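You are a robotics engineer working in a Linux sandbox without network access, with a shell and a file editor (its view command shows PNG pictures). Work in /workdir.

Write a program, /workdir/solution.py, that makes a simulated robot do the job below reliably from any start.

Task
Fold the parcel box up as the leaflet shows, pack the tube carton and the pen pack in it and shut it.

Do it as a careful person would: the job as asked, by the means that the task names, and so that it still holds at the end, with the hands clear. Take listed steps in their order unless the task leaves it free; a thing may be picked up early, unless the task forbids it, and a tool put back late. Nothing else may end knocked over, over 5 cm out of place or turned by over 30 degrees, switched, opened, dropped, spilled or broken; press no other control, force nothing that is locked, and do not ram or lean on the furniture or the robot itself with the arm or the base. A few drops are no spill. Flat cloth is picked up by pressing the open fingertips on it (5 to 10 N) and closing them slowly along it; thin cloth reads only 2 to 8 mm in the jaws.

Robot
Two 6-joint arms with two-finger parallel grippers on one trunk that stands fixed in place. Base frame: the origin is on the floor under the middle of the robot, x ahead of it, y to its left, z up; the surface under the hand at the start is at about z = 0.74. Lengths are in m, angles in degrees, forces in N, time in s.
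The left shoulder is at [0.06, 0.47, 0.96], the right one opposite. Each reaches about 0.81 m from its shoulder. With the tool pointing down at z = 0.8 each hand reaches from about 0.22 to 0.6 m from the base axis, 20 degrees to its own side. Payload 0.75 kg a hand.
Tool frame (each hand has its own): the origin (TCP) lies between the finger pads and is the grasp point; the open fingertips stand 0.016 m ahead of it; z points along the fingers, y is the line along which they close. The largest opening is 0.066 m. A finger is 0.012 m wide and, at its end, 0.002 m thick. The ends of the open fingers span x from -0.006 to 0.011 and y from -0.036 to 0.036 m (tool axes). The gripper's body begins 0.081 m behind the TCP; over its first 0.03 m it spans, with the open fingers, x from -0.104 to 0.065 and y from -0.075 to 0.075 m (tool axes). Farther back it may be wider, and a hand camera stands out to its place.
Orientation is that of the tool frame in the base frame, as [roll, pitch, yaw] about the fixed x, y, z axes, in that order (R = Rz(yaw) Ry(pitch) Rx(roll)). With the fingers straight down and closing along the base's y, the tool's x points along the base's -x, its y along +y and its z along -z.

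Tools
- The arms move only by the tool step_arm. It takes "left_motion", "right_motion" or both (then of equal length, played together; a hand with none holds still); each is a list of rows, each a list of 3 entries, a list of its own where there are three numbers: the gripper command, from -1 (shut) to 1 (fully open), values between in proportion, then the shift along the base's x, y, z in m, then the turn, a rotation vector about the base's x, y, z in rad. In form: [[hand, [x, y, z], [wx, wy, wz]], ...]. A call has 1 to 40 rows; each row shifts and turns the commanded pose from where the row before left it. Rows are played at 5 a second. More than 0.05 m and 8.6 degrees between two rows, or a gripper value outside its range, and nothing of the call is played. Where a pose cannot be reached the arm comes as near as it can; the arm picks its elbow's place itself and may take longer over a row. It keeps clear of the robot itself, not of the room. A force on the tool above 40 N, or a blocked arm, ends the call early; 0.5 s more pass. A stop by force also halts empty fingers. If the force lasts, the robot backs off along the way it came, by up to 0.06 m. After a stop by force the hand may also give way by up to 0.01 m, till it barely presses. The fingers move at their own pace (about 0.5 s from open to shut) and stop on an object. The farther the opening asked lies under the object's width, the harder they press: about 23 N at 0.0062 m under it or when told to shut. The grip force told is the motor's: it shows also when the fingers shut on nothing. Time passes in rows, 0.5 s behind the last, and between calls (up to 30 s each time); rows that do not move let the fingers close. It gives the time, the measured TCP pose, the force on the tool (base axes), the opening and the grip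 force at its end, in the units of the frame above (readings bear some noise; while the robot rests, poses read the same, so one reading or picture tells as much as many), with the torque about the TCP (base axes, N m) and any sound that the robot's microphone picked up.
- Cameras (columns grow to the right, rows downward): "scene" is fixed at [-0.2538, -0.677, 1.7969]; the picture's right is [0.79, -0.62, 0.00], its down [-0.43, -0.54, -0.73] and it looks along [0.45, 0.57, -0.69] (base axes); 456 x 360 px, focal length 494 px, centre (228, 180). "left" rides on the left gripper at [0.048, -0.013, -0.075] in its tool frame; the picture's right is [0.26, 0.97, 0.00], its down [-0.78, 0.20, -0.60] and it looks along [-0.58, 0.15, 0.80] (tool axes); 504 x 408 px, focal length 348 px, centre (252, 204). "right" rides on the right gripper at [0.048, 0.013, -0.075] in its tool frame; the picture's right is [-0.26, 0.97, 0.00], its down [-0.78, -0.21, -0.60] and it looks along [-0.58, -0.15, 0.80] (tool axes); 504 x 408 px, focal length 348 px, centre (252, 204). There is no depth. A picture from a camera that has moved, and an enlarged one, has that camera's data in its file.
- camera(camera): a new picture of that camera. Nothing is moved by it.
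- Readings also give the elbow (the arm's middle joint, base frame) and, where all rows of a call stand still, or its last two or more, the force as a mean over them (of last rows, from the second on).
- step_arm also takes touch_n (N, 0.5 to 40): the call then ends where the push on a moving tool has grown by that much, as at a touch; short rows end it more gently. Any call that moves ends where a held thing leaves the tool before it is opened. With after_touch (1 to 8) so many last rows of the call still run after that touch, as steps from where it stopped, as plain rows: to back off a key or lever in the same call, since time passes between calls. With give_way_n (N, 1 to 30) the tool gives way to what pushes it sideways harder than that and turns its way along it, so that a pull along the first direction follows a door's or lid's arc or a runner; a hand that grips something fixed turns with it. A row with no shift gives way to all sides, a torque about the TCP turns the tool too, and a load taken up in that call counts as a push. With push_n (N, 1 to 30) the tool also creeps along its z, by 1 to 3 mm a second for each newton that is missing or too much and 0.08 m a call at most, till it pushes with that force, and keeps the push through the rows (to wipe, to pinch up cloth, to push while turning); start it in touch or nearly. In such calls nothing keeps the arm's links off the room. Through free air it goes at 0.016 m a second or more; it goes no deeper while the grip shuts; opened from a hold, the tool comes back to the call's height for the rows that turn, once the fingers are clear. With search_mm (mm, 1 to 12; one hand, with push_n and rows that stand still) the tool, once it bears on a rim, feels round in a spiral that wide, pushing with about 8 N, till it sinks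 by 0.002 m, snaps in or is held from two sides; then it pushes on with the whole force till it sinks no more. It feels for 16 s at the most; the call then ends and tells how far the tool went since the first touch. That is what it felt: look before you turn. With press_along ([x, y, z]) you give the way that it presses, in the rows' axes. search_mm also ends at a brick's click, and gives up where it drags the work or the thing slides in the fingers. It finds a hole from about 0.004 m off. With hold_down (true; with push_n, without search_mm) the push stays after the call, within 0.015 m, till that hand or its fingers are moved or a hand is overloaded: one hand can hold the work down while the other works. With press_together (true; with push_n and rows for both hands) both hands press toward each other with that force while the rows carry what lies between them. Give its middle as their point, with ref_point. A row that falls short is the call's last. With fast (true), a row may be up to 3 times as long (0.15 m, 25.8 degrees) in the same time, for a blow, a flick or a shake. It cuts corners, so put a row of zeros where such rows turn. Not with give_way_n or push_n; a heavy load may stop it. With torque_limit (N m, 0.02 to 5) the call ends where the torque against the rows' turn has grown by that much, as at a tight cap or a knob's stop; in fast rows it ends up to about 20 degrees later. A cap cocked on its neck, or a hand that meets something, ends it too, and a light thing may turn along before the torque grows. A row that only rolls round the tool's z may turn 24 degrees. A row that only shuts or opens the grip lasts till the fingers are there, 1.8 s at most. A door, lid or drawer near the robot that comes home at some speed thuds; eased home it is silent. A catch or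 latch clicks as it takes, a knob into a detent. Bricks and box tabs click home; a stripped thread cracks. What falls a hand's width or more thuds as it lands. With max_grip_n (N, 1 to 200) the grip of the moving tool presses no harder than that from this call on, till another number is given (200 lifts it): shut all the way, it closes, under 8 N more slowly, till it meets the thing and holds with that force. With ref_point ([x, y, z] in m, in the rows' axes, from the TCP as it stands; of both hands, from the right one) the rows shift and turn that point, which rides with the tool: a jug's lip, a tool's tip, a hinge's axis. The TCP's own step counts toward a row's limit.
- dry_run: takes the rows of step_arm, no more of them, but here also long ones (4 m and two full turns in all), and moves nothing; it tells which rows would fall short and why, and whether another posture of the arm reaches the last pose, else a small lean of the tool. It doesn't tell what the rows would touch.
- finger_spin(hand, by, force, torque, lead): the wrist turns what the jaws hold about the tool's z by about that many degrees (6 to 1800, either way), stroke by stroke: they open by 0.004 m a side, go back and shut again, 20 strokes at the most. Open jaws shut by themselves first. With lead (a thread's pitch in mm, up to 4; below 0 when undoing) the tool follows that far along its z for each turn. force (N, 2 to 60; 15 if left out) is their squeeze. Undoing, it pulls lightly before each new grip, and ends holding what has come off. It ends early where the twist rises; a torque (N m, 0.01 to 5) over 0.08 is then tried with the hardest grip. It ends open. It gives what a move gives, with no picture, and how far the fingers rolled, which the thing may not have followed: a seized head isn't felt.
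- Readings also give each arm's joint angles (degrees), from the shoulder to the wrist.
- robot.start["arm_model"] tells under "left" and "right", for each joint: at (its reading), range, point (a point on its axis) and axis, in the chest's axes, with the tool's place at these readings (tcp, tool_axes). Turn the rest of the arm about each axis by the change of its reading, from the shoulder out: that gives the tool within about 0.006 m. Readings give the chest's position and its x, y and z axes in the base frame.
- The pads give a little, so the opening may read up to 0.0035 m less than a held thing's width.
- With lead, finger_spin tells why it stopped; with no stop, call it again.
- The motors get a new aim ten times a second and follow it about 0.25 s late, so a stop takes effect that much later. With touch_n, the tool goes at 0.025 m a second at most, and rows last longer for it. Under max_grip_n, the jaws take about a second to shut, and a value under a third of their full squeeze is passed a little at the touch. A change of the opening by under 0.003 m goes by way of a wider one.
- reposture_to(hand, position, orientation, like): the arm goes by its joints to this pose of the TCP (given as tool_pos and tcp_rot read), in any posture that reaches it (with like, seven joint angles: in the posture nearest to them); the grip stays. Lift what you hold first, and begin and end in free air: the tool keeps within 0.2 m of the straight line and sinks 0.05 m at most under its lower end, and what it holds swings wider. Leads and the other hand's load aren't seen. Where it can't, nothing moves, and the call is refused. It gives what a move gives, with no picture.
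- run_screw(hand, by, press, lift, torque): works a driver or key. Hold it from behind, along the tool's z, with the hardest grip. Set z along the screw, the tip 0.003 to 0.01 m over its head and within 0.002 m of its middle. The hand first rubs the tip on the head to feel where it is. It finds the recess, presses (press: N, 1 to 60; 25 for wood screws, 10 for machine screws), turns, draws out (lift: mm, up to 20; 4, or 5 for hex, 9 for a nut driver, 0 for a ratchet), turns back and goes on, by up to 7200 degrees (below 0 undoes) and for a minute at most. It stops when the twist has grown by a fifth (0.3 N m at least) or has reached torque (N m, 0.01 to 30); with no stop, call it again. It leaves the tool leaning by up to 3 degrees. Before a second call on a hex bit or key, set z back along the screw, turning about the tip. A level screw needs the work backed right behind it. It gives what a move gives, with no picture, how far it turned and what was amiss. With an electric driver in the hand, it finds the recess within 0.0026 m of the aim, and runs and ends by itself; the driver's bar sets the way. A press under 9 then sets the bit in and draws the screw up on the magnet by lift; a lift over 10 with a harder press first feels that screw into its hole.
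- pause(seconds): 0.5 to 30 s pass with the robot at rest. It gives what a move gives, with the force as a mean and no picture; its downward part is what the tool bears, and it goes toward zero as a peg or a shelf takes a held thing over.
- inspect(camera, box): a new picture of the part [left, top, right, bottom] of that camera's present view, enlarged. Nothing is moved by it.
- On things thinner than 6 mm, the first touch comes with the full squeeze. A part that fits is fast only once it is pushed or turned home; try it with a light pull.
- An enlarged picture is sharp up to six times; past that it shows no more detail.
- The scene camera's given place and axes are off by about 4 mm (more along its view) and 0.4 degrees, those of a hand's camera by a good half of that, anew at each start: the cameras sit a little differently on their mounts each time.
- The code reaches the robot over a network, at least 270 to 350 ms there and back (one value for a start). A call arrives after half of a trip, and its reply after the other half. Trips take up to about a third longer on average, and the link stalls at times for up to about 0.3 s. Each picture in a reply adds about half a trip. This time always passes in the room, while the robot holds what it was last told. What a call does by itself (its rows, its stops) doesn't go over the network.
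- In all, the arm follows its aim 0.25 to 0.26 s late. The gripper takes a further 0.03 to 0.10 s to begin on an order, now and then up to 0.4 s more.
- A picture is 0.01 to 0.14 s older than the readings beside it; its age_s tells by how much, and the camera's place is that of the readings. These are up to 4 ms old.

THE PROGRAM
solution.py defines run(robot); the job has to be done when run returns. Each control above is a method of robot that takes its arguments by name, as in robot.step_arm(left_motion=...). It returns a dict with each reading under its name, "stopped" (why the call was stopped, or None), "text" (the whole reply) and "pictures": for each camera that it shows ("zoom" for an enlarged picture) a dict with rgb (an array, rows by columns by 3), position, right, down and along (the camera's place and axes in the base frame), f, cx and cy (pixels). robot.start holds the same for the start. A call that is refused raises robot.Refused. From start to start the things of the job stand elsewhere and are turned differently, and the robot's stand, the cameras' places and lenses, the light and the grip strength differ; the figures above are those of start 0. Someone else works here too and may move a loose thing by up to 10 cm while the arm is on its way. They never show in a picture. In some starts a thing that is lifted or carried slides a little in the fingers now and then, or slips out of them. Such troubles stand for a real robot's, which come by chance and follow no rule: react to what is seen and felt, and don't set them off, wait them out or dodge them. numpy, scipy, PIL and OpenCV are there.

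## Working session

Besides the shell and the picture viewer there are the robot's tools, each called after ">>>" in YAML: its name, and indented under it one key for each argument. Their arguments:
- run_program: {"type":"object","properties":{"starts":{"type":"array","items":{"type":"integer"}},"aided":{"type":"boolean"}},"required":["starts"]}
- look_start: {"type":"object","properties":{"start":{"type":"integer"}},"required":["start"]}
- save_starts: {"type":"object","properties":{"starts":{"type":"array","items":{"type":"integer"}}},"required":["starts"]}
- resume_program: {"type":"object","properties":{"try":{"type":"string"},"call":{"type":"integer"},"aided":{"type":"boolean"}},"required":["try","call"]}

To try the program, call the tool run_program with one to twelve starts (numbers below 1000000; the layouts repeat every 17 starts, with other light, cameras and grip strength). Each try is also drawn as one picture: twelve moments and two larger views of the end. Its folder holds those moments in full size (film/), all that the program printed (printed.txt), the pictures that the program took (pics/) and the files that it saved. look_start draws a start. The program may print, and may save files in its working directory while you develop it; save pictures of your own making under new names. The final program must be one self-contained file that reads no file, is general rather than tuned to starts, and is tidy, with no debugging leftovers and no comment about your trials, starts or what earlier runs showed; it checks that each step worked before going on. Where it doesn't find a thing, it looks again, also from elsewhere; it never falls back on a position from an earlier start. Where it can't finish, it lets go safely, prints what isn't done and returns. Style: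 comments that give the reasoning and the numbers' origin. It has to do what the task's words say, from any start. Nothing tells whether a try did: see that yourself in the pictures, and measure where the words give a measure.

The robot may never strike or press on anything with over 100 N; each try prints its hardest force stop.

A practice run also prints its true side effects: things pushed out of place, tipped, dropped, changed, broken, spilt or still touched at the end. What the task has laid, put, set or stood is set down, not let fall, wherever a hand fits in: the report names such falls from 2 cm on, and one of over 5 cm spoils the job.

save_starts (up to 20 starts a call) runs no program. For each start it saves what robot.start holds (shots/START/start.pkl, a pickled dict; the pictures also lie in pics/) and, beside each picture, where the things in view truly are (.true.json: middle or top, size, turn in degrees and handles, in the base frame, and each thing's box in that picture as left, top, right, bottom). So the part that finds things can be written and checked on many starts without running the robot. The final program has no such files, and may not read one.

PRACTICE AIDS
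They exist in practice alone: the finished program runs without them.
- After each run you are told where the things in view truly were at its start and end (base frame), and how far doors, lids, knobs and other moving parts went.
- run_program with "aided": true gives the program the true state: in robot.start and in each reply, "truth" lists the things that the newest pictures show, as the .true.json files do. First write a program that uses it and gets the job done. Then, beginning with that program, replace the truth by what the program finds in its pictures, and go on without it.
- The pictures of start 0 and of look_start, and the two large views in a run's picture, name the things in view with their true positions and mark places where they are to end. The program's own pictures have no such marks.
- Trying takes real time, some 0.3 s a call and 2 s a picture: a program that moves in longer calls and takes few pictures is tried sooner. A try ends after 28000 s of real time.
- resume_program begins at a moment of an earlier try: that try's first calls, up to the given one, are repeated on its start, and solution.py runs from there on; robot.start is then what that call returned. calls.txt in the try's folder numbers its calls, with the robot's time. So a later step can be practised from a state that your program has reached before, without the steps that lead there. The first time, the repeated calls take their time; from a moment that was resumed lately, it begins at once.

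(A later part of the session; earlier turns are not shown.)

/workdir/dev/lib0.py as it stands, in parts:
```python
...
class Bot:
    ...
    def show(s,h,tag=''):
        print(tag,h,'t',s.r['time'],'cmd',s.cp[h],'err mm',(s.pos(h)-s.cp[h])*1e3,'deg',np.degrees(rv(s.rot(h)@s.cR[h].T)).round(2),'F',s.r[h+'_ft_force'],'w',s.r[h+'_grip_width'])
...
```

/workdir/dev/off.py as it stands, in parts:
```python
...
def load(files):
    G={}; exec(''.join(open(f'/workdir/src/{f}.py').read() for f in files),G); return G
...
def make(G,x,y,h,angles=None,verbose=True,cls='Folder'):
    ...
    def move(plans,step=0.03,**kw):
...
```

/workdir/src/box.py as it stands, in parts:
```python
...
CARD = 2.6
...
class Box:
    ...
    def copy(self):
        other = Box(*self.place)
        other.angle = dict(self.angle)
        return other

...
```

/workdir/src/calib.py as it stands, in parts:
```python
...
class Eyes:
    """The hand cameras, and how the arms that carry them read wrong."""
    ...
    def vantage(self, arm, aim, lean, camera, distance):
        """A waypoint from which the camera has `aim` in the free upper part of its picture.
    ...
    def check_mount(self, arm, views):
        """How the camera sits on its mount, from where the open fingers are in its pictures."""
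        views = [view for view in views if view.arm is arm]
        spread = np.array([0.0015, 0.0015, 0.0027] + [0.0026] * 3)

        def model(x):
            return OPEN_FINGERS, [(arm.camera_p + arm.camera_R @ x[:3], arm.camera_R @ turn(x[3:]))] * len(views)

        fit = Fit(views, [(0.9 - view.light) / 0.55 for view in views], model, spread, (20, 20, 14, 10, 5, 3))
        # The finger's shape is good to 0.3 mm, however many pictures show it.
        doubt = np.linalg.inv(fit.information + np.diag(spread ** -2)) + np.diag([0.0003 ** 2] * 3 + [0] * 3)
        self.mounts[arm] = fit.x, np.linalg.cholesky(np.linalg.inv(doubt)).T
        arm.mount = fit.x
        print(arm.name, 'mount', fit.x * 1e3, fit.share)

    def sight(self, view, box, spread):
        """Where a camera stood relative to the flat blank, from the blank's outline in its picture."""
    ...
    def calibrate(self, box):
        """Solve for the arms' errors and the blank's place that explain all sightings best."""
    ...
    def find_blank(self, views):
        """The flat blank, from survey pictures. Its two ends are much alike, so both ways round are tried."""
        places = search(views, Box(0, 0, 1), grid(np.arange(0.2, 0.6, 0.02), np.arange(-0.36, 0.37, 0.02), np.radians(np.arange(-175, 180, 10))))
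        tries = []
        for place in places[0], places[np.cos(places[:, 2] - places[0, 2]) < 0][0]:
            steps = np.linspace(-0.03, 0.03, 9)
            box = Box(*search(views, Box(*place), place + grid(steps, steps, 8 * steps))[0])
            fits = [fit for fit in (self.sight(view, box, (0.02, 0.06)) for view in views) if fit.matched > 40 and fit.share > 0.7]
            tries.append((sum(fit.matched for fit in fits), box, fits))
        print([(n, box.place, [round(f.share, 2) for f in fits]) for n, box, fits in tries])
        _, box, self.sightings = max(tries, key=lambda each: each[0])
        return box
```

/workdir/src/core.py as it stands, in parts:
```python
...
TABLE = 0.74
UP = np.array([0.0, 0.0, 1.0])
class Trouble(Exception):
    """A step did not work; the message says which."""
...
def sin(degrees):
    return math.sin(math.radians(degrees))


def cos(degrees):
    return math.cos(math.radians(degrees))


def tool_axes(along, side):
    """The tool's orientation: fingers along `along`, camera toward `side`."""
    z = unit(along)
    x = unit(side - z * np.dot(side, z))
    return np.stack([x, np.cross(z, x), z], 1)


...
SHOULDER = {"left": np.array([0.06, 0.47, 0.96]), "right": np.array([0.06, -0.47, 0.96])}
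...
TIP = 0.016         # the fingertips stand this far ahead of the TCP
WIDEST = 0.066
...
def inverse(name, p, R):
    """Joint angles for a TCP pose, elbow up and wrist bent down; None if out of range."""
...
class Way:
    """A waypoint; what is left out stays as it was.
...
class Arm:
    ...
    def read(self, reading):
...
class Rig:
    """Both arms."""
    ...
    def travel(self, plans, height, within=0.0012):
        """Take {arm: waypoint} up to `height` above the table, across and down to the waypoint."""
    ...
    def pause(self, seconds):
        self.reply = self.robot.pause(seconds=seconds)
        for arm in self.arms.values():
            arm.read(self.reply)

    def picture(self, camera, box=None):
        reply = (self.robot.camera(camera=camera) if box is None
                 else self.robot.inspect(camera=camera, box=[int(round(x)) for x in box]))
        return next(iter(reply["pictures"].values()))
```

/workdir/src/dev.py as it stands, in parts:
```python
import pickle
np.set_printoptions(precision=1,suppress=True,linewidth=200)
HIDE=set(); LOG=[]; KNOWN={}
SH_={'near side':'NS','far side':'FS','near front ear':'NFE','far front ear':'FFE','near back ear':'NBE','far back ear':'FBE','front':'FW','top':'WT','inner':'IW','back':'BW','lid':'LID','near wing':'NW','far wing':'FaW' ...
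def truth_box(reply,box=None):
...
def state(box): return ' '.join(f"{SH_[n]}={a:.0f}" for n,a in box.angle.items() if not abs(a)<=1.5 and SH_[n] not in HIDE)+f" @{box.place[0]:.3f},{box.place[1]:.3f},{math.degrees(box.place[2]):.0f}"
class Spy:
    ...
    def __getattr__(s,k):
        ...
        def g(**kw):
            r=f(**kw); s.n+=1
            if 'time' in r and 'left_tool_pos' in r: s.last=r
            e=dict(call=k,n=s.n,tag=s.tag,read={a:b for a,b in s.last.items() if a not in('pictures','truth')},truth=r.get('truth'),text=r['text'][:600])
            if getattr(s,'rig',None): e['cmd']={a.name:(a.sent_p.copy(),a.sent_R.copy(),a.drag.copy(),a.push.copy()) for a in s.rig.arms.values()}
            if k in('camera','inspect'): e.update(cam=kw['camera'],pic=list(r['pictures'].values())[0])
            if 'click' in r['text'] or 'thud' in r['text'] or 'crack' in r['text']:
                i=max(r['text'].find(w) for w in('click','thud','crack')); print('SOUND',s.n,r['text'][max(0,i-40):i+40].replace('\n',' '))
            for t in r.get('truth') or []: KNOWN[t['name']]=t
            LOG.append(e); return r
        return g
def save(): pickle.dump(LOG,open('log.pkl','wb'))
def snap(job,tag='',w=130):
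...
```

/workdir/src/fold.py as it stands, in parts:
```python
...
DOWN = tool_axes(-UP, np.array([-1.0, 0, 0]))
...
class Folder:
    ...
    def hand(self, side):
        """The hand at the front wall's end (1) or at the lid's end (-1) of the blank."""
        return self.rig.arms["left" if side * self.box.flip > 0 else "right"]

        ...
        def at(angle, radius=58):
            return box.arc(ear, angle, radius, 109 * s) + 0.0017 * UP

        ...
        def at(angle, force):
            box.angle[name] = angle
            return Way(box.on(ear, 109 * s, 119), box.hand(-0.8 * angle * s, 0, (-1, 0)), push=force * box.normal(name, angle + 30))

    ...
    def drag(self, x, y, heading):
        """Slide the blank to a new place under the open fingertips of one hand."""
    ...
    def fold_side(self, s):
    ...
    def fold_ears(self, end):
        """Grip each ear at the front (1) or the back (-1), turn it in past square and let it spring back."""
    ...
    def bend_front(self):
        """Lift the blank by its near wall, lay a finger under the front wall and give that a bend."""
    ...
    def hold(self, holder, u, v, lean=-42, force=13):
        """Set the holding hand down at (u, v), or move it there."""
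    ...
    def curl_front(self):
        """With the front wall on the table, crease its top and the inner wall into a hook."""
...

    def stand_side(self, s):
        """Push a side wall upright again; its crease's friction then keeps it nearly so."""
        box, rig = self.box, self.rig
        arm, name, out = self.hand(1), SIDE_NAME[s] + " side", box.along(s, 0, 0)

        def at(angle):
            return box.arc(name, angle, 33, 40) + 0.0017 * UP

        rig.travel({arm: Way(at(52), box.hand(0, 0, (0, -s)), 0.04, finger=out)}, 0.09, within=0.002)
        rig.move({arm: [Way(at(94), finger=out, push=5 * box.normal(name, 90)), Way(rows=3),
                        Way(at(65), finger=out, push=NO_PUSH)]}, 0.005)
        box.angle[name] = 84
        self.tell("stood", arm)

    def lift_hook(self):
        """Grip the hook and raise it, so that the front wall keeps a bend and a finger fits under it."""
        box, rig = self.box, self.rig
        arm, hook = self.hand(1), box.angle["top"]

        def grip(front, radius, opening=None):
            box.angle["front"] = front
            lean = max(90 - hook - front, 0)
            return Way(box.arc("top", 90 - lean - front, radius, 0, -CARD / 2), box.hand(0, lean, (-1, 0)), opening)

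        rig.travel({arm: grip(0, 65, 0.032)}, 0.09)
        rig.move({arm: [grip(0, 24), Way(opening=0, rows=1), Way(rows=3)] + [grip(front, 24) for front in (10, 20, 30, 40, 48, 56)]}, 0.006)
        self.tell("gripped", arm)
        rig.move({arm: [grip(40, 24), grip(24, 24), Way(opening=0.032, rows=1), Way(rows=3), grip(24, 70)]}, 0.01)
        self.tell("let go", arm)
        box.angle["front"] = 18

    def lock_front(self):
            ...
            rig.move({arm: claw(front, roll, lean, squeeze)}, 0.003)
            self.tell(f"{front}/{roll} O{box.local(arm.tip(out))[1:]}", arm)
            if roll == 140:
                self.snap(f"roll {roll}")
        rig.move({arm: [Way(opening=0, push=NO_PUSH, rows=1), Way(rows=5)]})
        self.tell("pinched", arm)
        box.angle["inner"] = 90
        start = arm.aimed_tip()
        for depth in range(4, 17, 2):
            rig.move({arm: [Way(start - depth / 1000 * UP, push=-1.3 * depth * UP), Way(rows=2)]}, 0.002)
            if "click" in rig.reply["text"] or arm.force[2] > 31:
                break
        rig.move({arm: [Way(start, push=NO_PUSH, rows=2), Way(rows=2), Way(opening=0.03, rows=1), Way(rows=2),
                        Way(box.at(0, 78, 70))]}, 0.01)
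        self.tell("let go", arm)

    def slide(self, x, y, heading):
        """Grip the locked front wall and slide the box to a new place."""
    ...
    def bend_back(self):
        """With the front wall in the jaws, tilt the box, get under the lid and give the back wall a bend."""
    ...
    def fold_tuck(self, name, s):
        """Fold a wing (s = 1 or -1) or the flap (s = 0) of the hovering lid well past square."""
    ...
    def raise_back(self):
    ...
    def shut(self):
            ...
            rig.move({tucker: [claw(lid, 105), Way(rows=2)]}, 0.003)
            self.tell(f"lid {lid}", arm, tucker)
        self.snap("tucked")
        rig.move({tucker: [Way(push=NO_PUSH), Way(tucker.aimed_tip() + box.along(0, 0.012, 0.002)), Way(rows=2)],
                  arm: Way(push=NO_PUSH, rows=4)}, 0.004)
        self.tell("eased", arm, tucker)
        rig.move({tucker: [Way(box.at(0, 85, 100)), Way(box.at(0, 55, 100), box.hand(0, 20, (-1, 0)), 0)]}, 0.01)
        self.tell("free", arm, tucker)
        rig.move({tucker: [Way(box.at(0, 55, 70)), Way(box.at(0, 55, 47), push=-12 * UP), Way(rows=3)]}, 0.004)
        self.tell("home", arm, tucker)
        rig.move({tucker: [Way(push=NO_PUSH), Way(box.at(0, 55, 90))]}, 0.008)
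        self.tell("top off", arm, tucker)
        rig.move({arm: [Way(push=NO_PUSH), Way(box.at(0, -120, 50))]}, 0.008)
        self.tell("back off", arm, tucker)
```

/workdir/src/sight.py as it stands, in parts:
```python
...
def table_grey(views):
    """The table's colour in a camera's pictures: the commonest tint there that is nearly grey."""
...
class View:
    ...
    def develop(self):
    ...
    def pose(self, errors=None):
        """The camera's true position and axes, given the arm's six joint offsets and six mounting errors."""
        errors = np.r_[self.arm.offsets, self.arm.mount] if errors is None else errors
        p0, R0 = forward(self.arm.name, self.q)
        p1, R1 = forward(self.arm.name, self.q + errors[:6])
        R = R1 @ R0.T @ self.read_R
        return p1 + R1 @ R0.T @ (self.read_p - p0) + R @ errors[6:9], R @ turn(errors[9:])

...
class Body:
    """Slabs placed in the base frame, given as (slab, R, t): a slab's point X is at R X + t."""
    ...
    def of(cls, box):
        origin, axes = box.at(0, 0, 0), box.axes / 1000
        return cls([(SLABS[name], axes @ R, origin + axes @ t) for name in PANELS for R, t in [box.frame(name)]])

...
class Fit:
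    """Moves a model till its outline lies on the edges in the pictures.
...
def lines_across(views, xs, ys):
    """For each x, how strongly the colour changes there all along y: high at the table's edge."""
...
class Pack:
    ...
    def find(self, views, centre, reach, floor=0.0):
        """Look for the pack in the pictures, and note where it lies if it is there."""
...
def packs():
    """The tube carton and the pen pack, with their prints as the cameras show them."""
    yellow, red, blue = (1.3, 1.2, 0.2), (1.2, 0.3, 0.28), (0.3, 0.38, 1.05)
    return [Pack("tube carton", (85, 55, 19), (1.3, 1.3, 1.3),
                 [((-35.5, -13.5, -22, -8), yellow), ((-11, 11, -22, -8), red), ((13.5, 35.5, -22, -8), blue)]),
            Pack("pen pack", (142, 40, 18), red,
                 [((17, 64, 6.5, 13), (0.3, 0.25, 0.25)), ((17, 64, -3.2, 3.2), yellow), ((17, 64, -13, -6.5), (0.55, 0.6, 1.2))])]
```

```bash
cd /workdir; python3 - <<'E'
s=open('src/calib.py').read()
s=s.replace("        print(arm.name, 'mount', fit.x * 1e3, fit.share)\n","").replace("        print([(n, box.place, [round(f.share, 2) for f in fits]) for n, box, fits in tries])\n","")
s+='''
    def survey(self, x, y, *arms):
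        """Pictures from high up of the table round (x, y) on the left and (x, -y) on the right."""
        arms = arms or self.rig.arms.values()
        self.rig.travel({arm: self.vantage(arm, np.array([x, math.copysign(y, SHOULDER[arm.name][1]), TABLE]), (15, 0), (-1, 0), 0.42)
                         for arm in arms}, 0.2, within=1)
        return self.views(*arms)

    def start_up(self):
        """Find the blank and calibrate both arms on it. Gives the blank and the survey's pictures."""
        arms = self.rig.arms.values()
        views = []
        for x, ys in (0.3, (0.4, 0.16)), (0.4, (0.3, 0.14)):
            for y in ys:
                views += self.survey(x, y)
            for arm in arms:
                arm.grey = table_grey([view for view in views if view.arm is arm])
            for view in views:
                view.develop()
            box = self.find_blank(views)
            if self.sightings:
                break
        else:
            raise Trouble("the flat blank is not in sight")
        for arm in arms:
            self.check_mount(arm, views)
        self.calibrate(box)
        # Leans and rolls like those of the work, so that each joint's offset shows.
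        for lean, camera, distance, reach in (((20, 10), (-1, 0), 0.24, 190), ((0, 0), (0, 1), 0.2, 160), ((-20, 0), (0, 1), 0.2, 160),
                                              ((0, 45), (0, 1), 0.33, 160), ((20, 30), (1, 1), 0.33, 160),
                                              ((0, 45), (0, -1), 0.26, 160), ((0, 45), (-1, 0), 0.22, 200)):
            plans = {}
            for arm in arms:
                aim = box.at(0, np.sign(SHOULDER[arm.name][1]) * box.flip * reach - 65, 0)
                way = self.vantage(arm, aim, lean, camera, distance)
                way.point[0] = np.clip(way.point[0], 0.27, 0.47)    # between the robot's platform and the leaflet
                if inverse(arm.name, way.point - TIP * way.R[:, 2], way.R) is not None:
                    plans[arm] = way
            if plans:
                self.rig.travel(plans, 0.1, within=1)
                fits = [self.sight(view, box, (0.008, 0.025)) for view in self.views(*plans)]
                self.sightings += [fit for fit in fits if fit.matched > 25 and fit.share > 0.7]
                misses = self.calibrate(box)
        print("calibration", len(misses), np.round(misses, 1), [np.degrees(arm.offsets).round(1) for arm in arms])
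        return box, views

    def fit_box(self, views, box, doubts, spread=(0.006, 0.006, 0.035)):
        """Fit the box's place, and the angles that have `doubts` (degrees), to the pictures."""
        poses = [view.pose() for view in views]

        def moved(x):
            other = box.copy()
            other.place = box.place + x[:3]
            other.angle.update({name: box.angle[name] + change for name, change in zip(doubts, x[3:])})
            return other

        fit = Fit(views, [view.tint for view in views], lambda x: (Body.of(moved(x)), poses), np.r_[spread, list(doubts.values())])
        fit.box = moved(fit.x)
        return fit
'''
open('src/calib.py','w').write(s)
s=open('src/fold.py').read()
s=s.replace("""        for depth in range(4, 17, 2):""","""        box.angle.update(top=90, front=90)
        for depth in range(4, 17, 2):""")
s=s.replace("""        rig.move({tucker: [Way(box.at(0, 55, 70)), Way(box.at(0, 55, 47), push=-12 * UP), Way(rows=3)]}, 0.004)""","""        rig.move({tucker: [Way(box.at(0, 55, 70)), Way(box.at(0, 55, 49), push=-3 * UP), Way(rows=3)]}, 0.004)""")
s=s.replace("""        self.tell("back off", arm, tucker)""","""        box.angle.update(back=88, lid=92, flap=85)
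        self.tell("back off", arm, tucker)""")
a=s.index("    def stand_side"); b=s.index("    def lift_hook"); s=s[:a]+s[b:]
open('src/fold.py','w').write(s)
E
cat > src/job.py <<'E'


# ---------------------------------------------------------------------------
# The job
# ---------------------------------------------------------------------------

GRASP = 0.005       # height of the fingertips above a pack's underside
ASIDE = 0.385       # the blank and the low leaning hands need the table up to this |y|


class Job(Folder):
    def __init__(self, rig):
        super().__init__(rig, None)
        self.eyes, self.packs = Eyes(rig), packs()

    def look(self, tag, *arms, **doubts):
        raise NotImplementedError

    def seek(self, pack):
        """Look for a pack that is not where it was."""
        for x, y in (0.3, 0.4), (0.3, 0.16), (0.42, 0.45), (0.42, 0.25):
            if pack.find(self.eyes.survey(x, y), (0.42, 0), (0.24, 0.62)):
                return
        raise Trouble(f"the {pack.name} is not in sight")

    def pick(self, pack):
        """Grip a pack across its width, after a last look at it from close by. Gives the arm."""
        rig = self.rig
        for _ in range(5):
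            arm = rig.arms["left" if pack.centre[1] > 0 else "right"]

            def over(height, back=0.0):
                along = np.array([math.cos(pack.yaw), math.sin(pack.yaw), 0])
                along *= np.sign(along[:2] @ (SHOULDER[arm.name][:2] - pack.centre))
                return Way(np.r_[pack.centre, TABLE + height] + back * along, tool_axes(-UP, along), WIDEST)

            rig.travel({arm: over(0.085, 0.03)}, 0.1, within=0.004)
            expected, yaw = pack.centre, pack.yaw
            if not pack.find(self.eyes.views(arm), expected, (0.04, 0.04)):
                self.seek(pack)
                continue
            print("pick", pack.name, round(pack.score, 2), (pack.centre - expected) * 1e3)
            if np.linalg.norm(pack.centre - expected) > 0.02 or math.cos(pack.yaw - yaw) < cos(15):
                continue
            rig.travel({arm: over(0.032)}, 0.032)
            rig.move({arm: [over(GRASP), Way(opening=0, rows=1), Way(rows=4)]}, 0.007)
            if abs(arm.width - pack.size[1]) < 0.005:
                return arm
            rig.move({arm: [Way(opening=WIDEST, rows=1), Way(rows=3), over(0.05)]}, 0.01)
        raise Trouble(f"the {pack.name} could not be gripped")

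    def carry(self, arm, pack, point, R, height, spare):
        """Set the held pack down at `point`, opening the jaws by `spare`. False if it slipped out."""
        rig = self.rig
        rig.travel({arm: Way(np.r_[point[:2], TABLE + min(height, 0.062)], R)}, height, within=0.002)
        held = arm.width > pack.size[1] - 0.006
        print("carry", pack.name, arm.width, rig.reply["text"][-100:])
        if held:
            rig.move({arm: [Way(point + GRASP * UP), Way(rows=1), Way(opening=min(pack.size[1] + spare, WIDEST), rows=1), Way(rows=3)]}, 0.007)
            pack.centre, pack.yaw = point[:2], math.atan2(R[1, 0], R[0, 0])
        rig.move({arm: Way(np.r_[point[:2], TABLE + 0.075])}, 0.012)
        return held

    def set_aside(self, pack):
        """Lay a pack out of the way of the folding, if it is not."""
        for _ in range(4):
            half = pack.size[:2] @ np.abs([math.sin(pack.yaw), math.cos(pack.yaw)]) / 2
            if abs(pack.centre[1]) - half > ASIDE - 0.005:
                return
            arm = self.pick(pack)
            place = np.array([0.39, math.copysign(ASIDE + pack.size[1] / 2 + 0.005, pack.centre[1]), TABLE])
            if not self.carry(arm, pack, place, DOWN, 0.02, 0.02):
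                self.seek(pack)
        raise Trouble(f"the {pack.name} could not be laid aside")

    def pack(self, pack):
        """Lay a pack across the box: at the back if the lid's hand brings it, else at the front."""
        box = self.box
        for _ in range(4):
            arm = self.pick(pack)
            half, from_front = 500 * pack.size[1], arm is self.hand(1)
            place = box.at(0, 46.5 - half if from_front else half - 61, CARD)
            if self.carry(arm, pack, place, box.hand(0, 0, (-1, 0)), 0.07 if from_front else 0.195, 0.005):
                return
            self.seek(pack)
        raise Trouble(f"the {pack.name} could not be packed")

    def bring(self, x, y):
        """Drag the open blank till it lies square to the robot at (x, y), y mirrored if need be."""
        goal = np.array([x, y * self.box.flip, math.pi / 2 * self.box.flip])
        for _ in range(3):
            if (np.abs(self.box.place - goal) < [0.012, 0.02, 0.08]).all():
                return
            self.drag(*goal)
            self.look("dragged")

    def prepare(self):
        self.box, views = self.eyes.start_up()
        xs = np.arange(0.12, 0.36, 0.0025)
        self.edge = xs[lines_across(views, xs, np.arange(-0.45, 0.45, 0.005)).argmax()]
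        print("edge", self.edge, self.box.place)
        for pack in self.packs:
            if not pack.find(views, (0.42, 0), (0.24, 0.62)):
                self.seek(pack)

    def steps(self):
        yield self.prepare
        yield lambda: [self.set_aside(pack) for pack in self.packs]
        yield lambda: self.look("flat")
        yield lambda: self.bring(max(0.36, self.edge + 0.14), 0.04)
        yield lambda: (self.fold_side(-1), self.look("near side"))
        yield lambda: self.bring(max(0.36, self.edge + 0.09), 0.035)
        yield lambda: (self.fold_side(1), self.look("far side"))
        yield lambda: (self.fold_ears(1), self.look("front ears"))
        yield lambda: (self.fold_ears(-1), self.look("back ears"))
        yield lambda: (self.bend_front(), self.look("propped", self.hand(-1)))
        yield lambda: (self.curl_front(), self.hold(self.hand(-1), 0, -15), self.look("hook", self.hand(1)))
        yield lambda: (self.lift_hook(), self.lock_front(), self.look("locked"))
        flip = self.box.flip
        yield lambda: (self.slide(0.39, 0.16 * flip, math.pi / 2 * flip), self.bend_back(), self.look("back bent"))
        yield lambda: (self.fold_tuck("near wing", -1), self.look("near wing"))
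        yield lambda: (self.fold_tuck("far wing", 1), self.look("far wing"))
        yield lambda: (self.fold_tuck("flap", 0), self.look("flap"))
        yield lambda: (self.slide(0.39, 0.04 * flip, math.pi / 2 * flip), self.let_go(), self.look("slid"))
        yield lambda: (self.raise_back(), self.look("back up"))
        yield lambda: [self.pack(pack) for pack in sorted(self.packs, key=lambda pack: pack.centre[1] * flip)]
        yield lambda: self.look("packed")
        yield lambda: (self.shut(), self.look("shut"))

    def let_go(self):
        self.rig.move({self.hand(1): [Way(opening=0.04, rows=1), Way(rows=2), Way(self.box.at(0, 78, 75))]}, 0.012)
E
python3 - <<'E'
s=open('/workdir/src/dev.py').read()
s=s[:s.index("OFFS=")]
s=s.replace("import pickle\n","import pickle,builtins,traceback\nNOTES=[]\ndef print(*a): NOTES.append(' '.join(map(str,a)))\n",1)
s=s.replace("def save(): pickle.dump(LOG,open('log.pkl','wb'))","def save(): pickle.dump(LOG,open('log.pkl','wb')); open('notes.txt','w').write('\\n'.join(NOTES)+'\\n')")
s=s.replace("            for t in r.get('truth') or []: KNOWN","            if r.get('stopped'): print('STOPPED',s.n,r['stopped'][:90])\n            for t in r.get('truth') or []: KNOWN")
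open('/workdir/src/dev.py','w').write(s)
E
cat > src/x1.py <<'E'
class DevJob(Job):
    shift=None
    def tell(s,tag,*a): tell(s,tag,*a)
    def snap(s,tag): pass
    def stations(s,arms,k):
        b=s.box; plans={}
        for a in arms:
            end=1 if a is s.hand(1) else -1
            if k==0: w=s.eyes.vantage(a,b.at(-20,(70 if end>0 else -170),0),(15,0),(-1,0),.4)
            else: w=s.eyes.vantage(a,b.at(-30*end,(60 if end>0 else -150),0),(0,0),(0,1),.4)
            plans[a]=w
        return plans
    def look(s,tag,*arms):
        rig=s.rig; V=[]; rig.robot.tag=tag; arms=arms or list(rig.arms.values())
        for k in (0,1) if len(arms)==2 and tag not in('dragged','flat') else (0,):
            rig.travel(s.stations(arms,k),.2,within=1)
            V+=s.eyes.views(*rig.arms.values())
        rig.picture('scene'); rig.pause(.5); rig.robot.tag=''
        t=truth_box({'truth':list(KNOWN.values())},s.box.copy())
        if s.shift is None: s.shift=s.box.place-t.place; s.shift[2]=0
        t.place=t.place+s.shift; t.place[2]=(t.place[2]+np.pi)%(2*np.pi)-np.pi
        LOG.append(dict(call='look',tag=tag,truth=None,guess=(s.box.place.copy(),dict(s.box.angle)),true=(t.place.copy(),dict(t.angle)),cal={n:(a.offsets,a.mount,a.grey) for n,a in rig.arms.items()}))
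        f=s.eyes.fit_box(V,t,{n:2 for n,a in t.angle.items() if abs(a)>1},(.001,.001,.006))
        print(f"== {rig.robot.n} t={rig.reply['time']:.0f} {tag}",state(t),'drift',(t.place-s.box.place)*[1e3,1e3,57.3],'fit',f.x[:3]*[1e3,1e3,57.3],f.matched,round(f.share,2))
        s.box.place=f.box.place; s.box.angle.update(t.angle)
def run(robot):
    spy=Spy(robot); rig=Rig(spy); spy.rig=rig; J=DevJob(rig)
    try:
        for step in J.steps(): step()
    except Exception: print(traceback.format_exc())
    finally: save(); builtins.print(NOTES[-1][-200:])
E
cat > dev/t.py <<'E'
import sys; sys.path.insert(0,'/workdir/dev')
from off import *
import pickle
G=load(['core','box','sight','calib','fold','job','dev','x1']); G['print']=lambda *a:None
st=pickle.load(open('/workdir/shots/1/start.pkl','rb'))
Job=G['DevJob']; G['Mk']=lambda rig,box:Job(rig)
for x,y,h,edge in eval(sys.argv[1]):
    holder={}
    def Mk(rig,box): j=Job(rig); j.box=box; return j
    G['Mk']=Mk; J=make(G,x,y,np.float64(h),cls='Mk'); rig=J.rig; J.edge=edge; show=J.tell; J.tell=lambda *a:None
    for n,a in rig.arms.items():
        r=G['Arm'](n,st); a.camera_p,a.camera_R=r.camera_p,r.camera_R
    rig.reply={'text':'click'}; J.eyes.views=lambda *a:None
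    def look(tag,*arms):
        show(tag+'<')
        for k in (0,1) if not arms else (0,): rig.travel(J.stations(arms or list(rig.arms.values()),k),.2)
        if len(sys.argv)>2: show('   look')
    J.look=look
    for p,c,yw in zip(J.packs,((.35,.33),(.44,-.35)),(-1.1,.8)):
        p.centre=np.array(c); p.yaw=yw; p.score=1; p.find=lambda *a:True
    def pick(pack,old=J.pick):
        mv=rig.move
        def m(plans,*a):
            mv(plans,*a)
            for arm in plans:
                if arm.opening==0: arm.width=pack.size[1]
        rig.move=m; return old(pack)
    J.pick=pick
    print(x,y,h,edge)
    for step in list(J.steps())[1:]:
        try: step()
        except G['Trouble'] as e: print('TROUBLE',e)
E
python3 dev/t.py "[(.37,.096,57,.175)]" 1 | cut -c1-230
```

```text
0.37 0.096 57 0.175
flat<            t=33 gap=601 low=69 reach=0.399 qm=38 q4=31 plat=93 {}
   look          t=46 gap=49 low=164 reach=0.598 qm=8 q4=50 plat=174 {}
dragged<         t=57 gap=124 low=70 reach=0.493 qm=25 q4=51 plat=114 {}
   look          t=67 gap=18 low=122 reach=0.583 qm=11 q4=61 plat=127 {}
near side<       t=149 gap=18 low=24 reach=0.529 qm=14 q4=23 plat=0 {'L near front ear': (0, 0), 'L near side': (0, 0)}
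   look          t=160 gap=1 low=62 reach=0.583 qm=11 q4=32 plat=71 {}
far side<        t=242 gap=21 low=24 reach=0.583 qm=7 q4=24 plat=84 {'L far front ear': (0, 0), 'L far side': (0, 0)}
   look          t=254 gap=8 low=62 reach=0.583 qm=11 q4=26 plat=85 {}
front ears<      t=305 gap=21 low=29 reach=0.516 qm=21 q4=27 plat=21 {'L near front ear': (0, 0), 'L far front ear': (0, 0)}
   look          t=315 gap=21 low=66 reach=0.583 qm=11 q4=29 plat=115 {}
back ears<       t=367 gap=25 low=29 reach=0.573 qm=10 q4=30 plat=22 {'R near back ear': (0, 0), 'R near side': (4, 24), 'R far back ear': (0, 0), 'R far side': (4, 24)}
   look          t=376 gap=43 low=66 reach=0.583 qm=11 q4=31 plat=115 {}
propped<         t=392 gap=32 low=25 reach=0.508 qm=25 q4=43 plat=20 {'R near side': (0, 0)}
   look          t=400 gap=120 low=25 reach=0.573 qm=13 q4=52 plat=58 {}
hook<            t=428 gap=12 low=24 reach=0.572 qm=4 q4=27 plat=79 {'R far back ear': (5, 99)}
   look          t=433 gap=155 low=24 reach=0.583 qm=11 q4=41 plat=114 {}
locked<          t=483 gap=16 low=13 reach=0.575 qm=16 q4=27 plat=114 {'L inner': (0, 4), 'L front': (0, 0), 'L top': (0, 32)}
   look          t=492 gap=30 low=113 reach=0.583 qm=11 q4=33 plat=132 {}
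back bent<       t=527 gap=115 low=26 reach=0.501 qm=30 q4=39 plat=116 {'L top': (0, 24), 'L inner': (0, 4), 'L front': (0, 4)}
TROUBLE the right hand cannot reach [0.4 0.  1.1]
near wing<       t=560 gap=15 low=19 reach=0.528 qm=17 q4=28 plat=10 {'R near wing': (5, 32)}
TROUBLE the right hand cannot reach [0.4 0.  1.1]
far wing<        t=595 gap=12 low=19 reach=0.552 qm=12 q4=35 plat=75 {'R far wing': (5, 32)}
TROUBLE the right hand cannot reach [0.4 0.  1.1]
flap<            t=620 gap=28 low=25 reach=0.552 qm=15 q4=37 plat=144 {}
TROUBLE the right hand cannot reach [0.4 0.  1.1]
slid<            t=631 gap=99 low=88 reach=0.538 qm=21 q4=42 plat=146 {'L front': (0, 4), 'L top': (0, 24), 'L inner': (0, 4)}
   look          t=640 gap=46 low=164 reach=0.601 qm=3 q4=58 plat=174 {}
back up<         t=673 gap=75 low=27 reach=0.521 qm=26 q4=32 plat=42 {'L top': (3, 44), 'L inner': (4, 44), 'L near front ear': (6, 52), 'L near side': (0, 0), 'R lid': (0, 16), 'R flap': (0, 32)}
   look          t=685 gap=41 low=132 reach=0.601 qm=3 q4=40 plat=90 {}
TROUBLE the right hand cannot reach [ 0.4 -0.   1. ]
packed<          t=695 gap=149 low=69 reach=0.520 qm=33 q4=33 plat=140 {}
   look          t=705 gap=46 low=97 reach=0.601 qm=3 q4=38 plat=147 {}
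shut<            t=772 gap=29 low=42 reach=0.522 qm=26 q4=32 plat=42 {'L top': (3, 44), 'L inner': (4, 44), 'L near front ear': (6, 52), 'L near side': (0, 0), 'R lid': (0, 20), 'L flap': (0, 12), 'L lid': (0, 0), 'R back': (0, 0)
   look          t=781 gap=35 low=91 reach=0.601 qm=3 q4=37 plat=151 {}
```

```bash
cd /workdir && ls && wc -l src/*.py dev/*.py && cat mk2.sh
```

```text
__pycache__
cal63.pkl
cal8.pkl
dev
m.png
m_scene.png
mk.sh
mk2.sh
pics
runs
shots
solution.py
src
start0
   109 src/box.py
   147 src/calib.py
   358 src/core.py
    47 src/dev.py
   454 src/fold.py
   466 src/fold_v61.py
   131 src/job.py
   285 src/sight.py
    31 src/x1.py
    27 dev/c1.py
    52 dev/c2.py
    25 dev/c3.py
    16 dev/col.py
    71 dev/design.py
    21 dev/e1.py
    27 dev/e10.py
    37 dev/e11.py
    20 dev/e12.py
    13 dev/e2.py
    23 dev/e3.py
    26 dev/e4.py
    21 dev/e5.py
    17 dev/e6.py
    22 dev/e7.py
    25 dev/e8.py
    16 dev/e9.py
    37 dev/f1.py
    25 dev/fr.py
     9 dev/i1.py
    11 dev/i2.py
    26 dev/kin.py
    30 dev/kin2.py
     6 dev/lg.py
    54 dev/lib0.py
    13 dev/lib1.py
    18 dev/mont.py
    74 dev/mot.py
    67 dev/off.py
    24 dev/rect.py
    29 dev/rp.py
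    32 dev/t.py
    14 dev/top.py
    58 dev/vis.py
    14 dev/x1.py
     5 dev/z.py
  3033 total
#!/bin/bash
cd /workdir/src; cat $(for f in "$@"; do echo $f.py; done) > ../solution.py; cd ..; python3 -m py_compile solution.py
```

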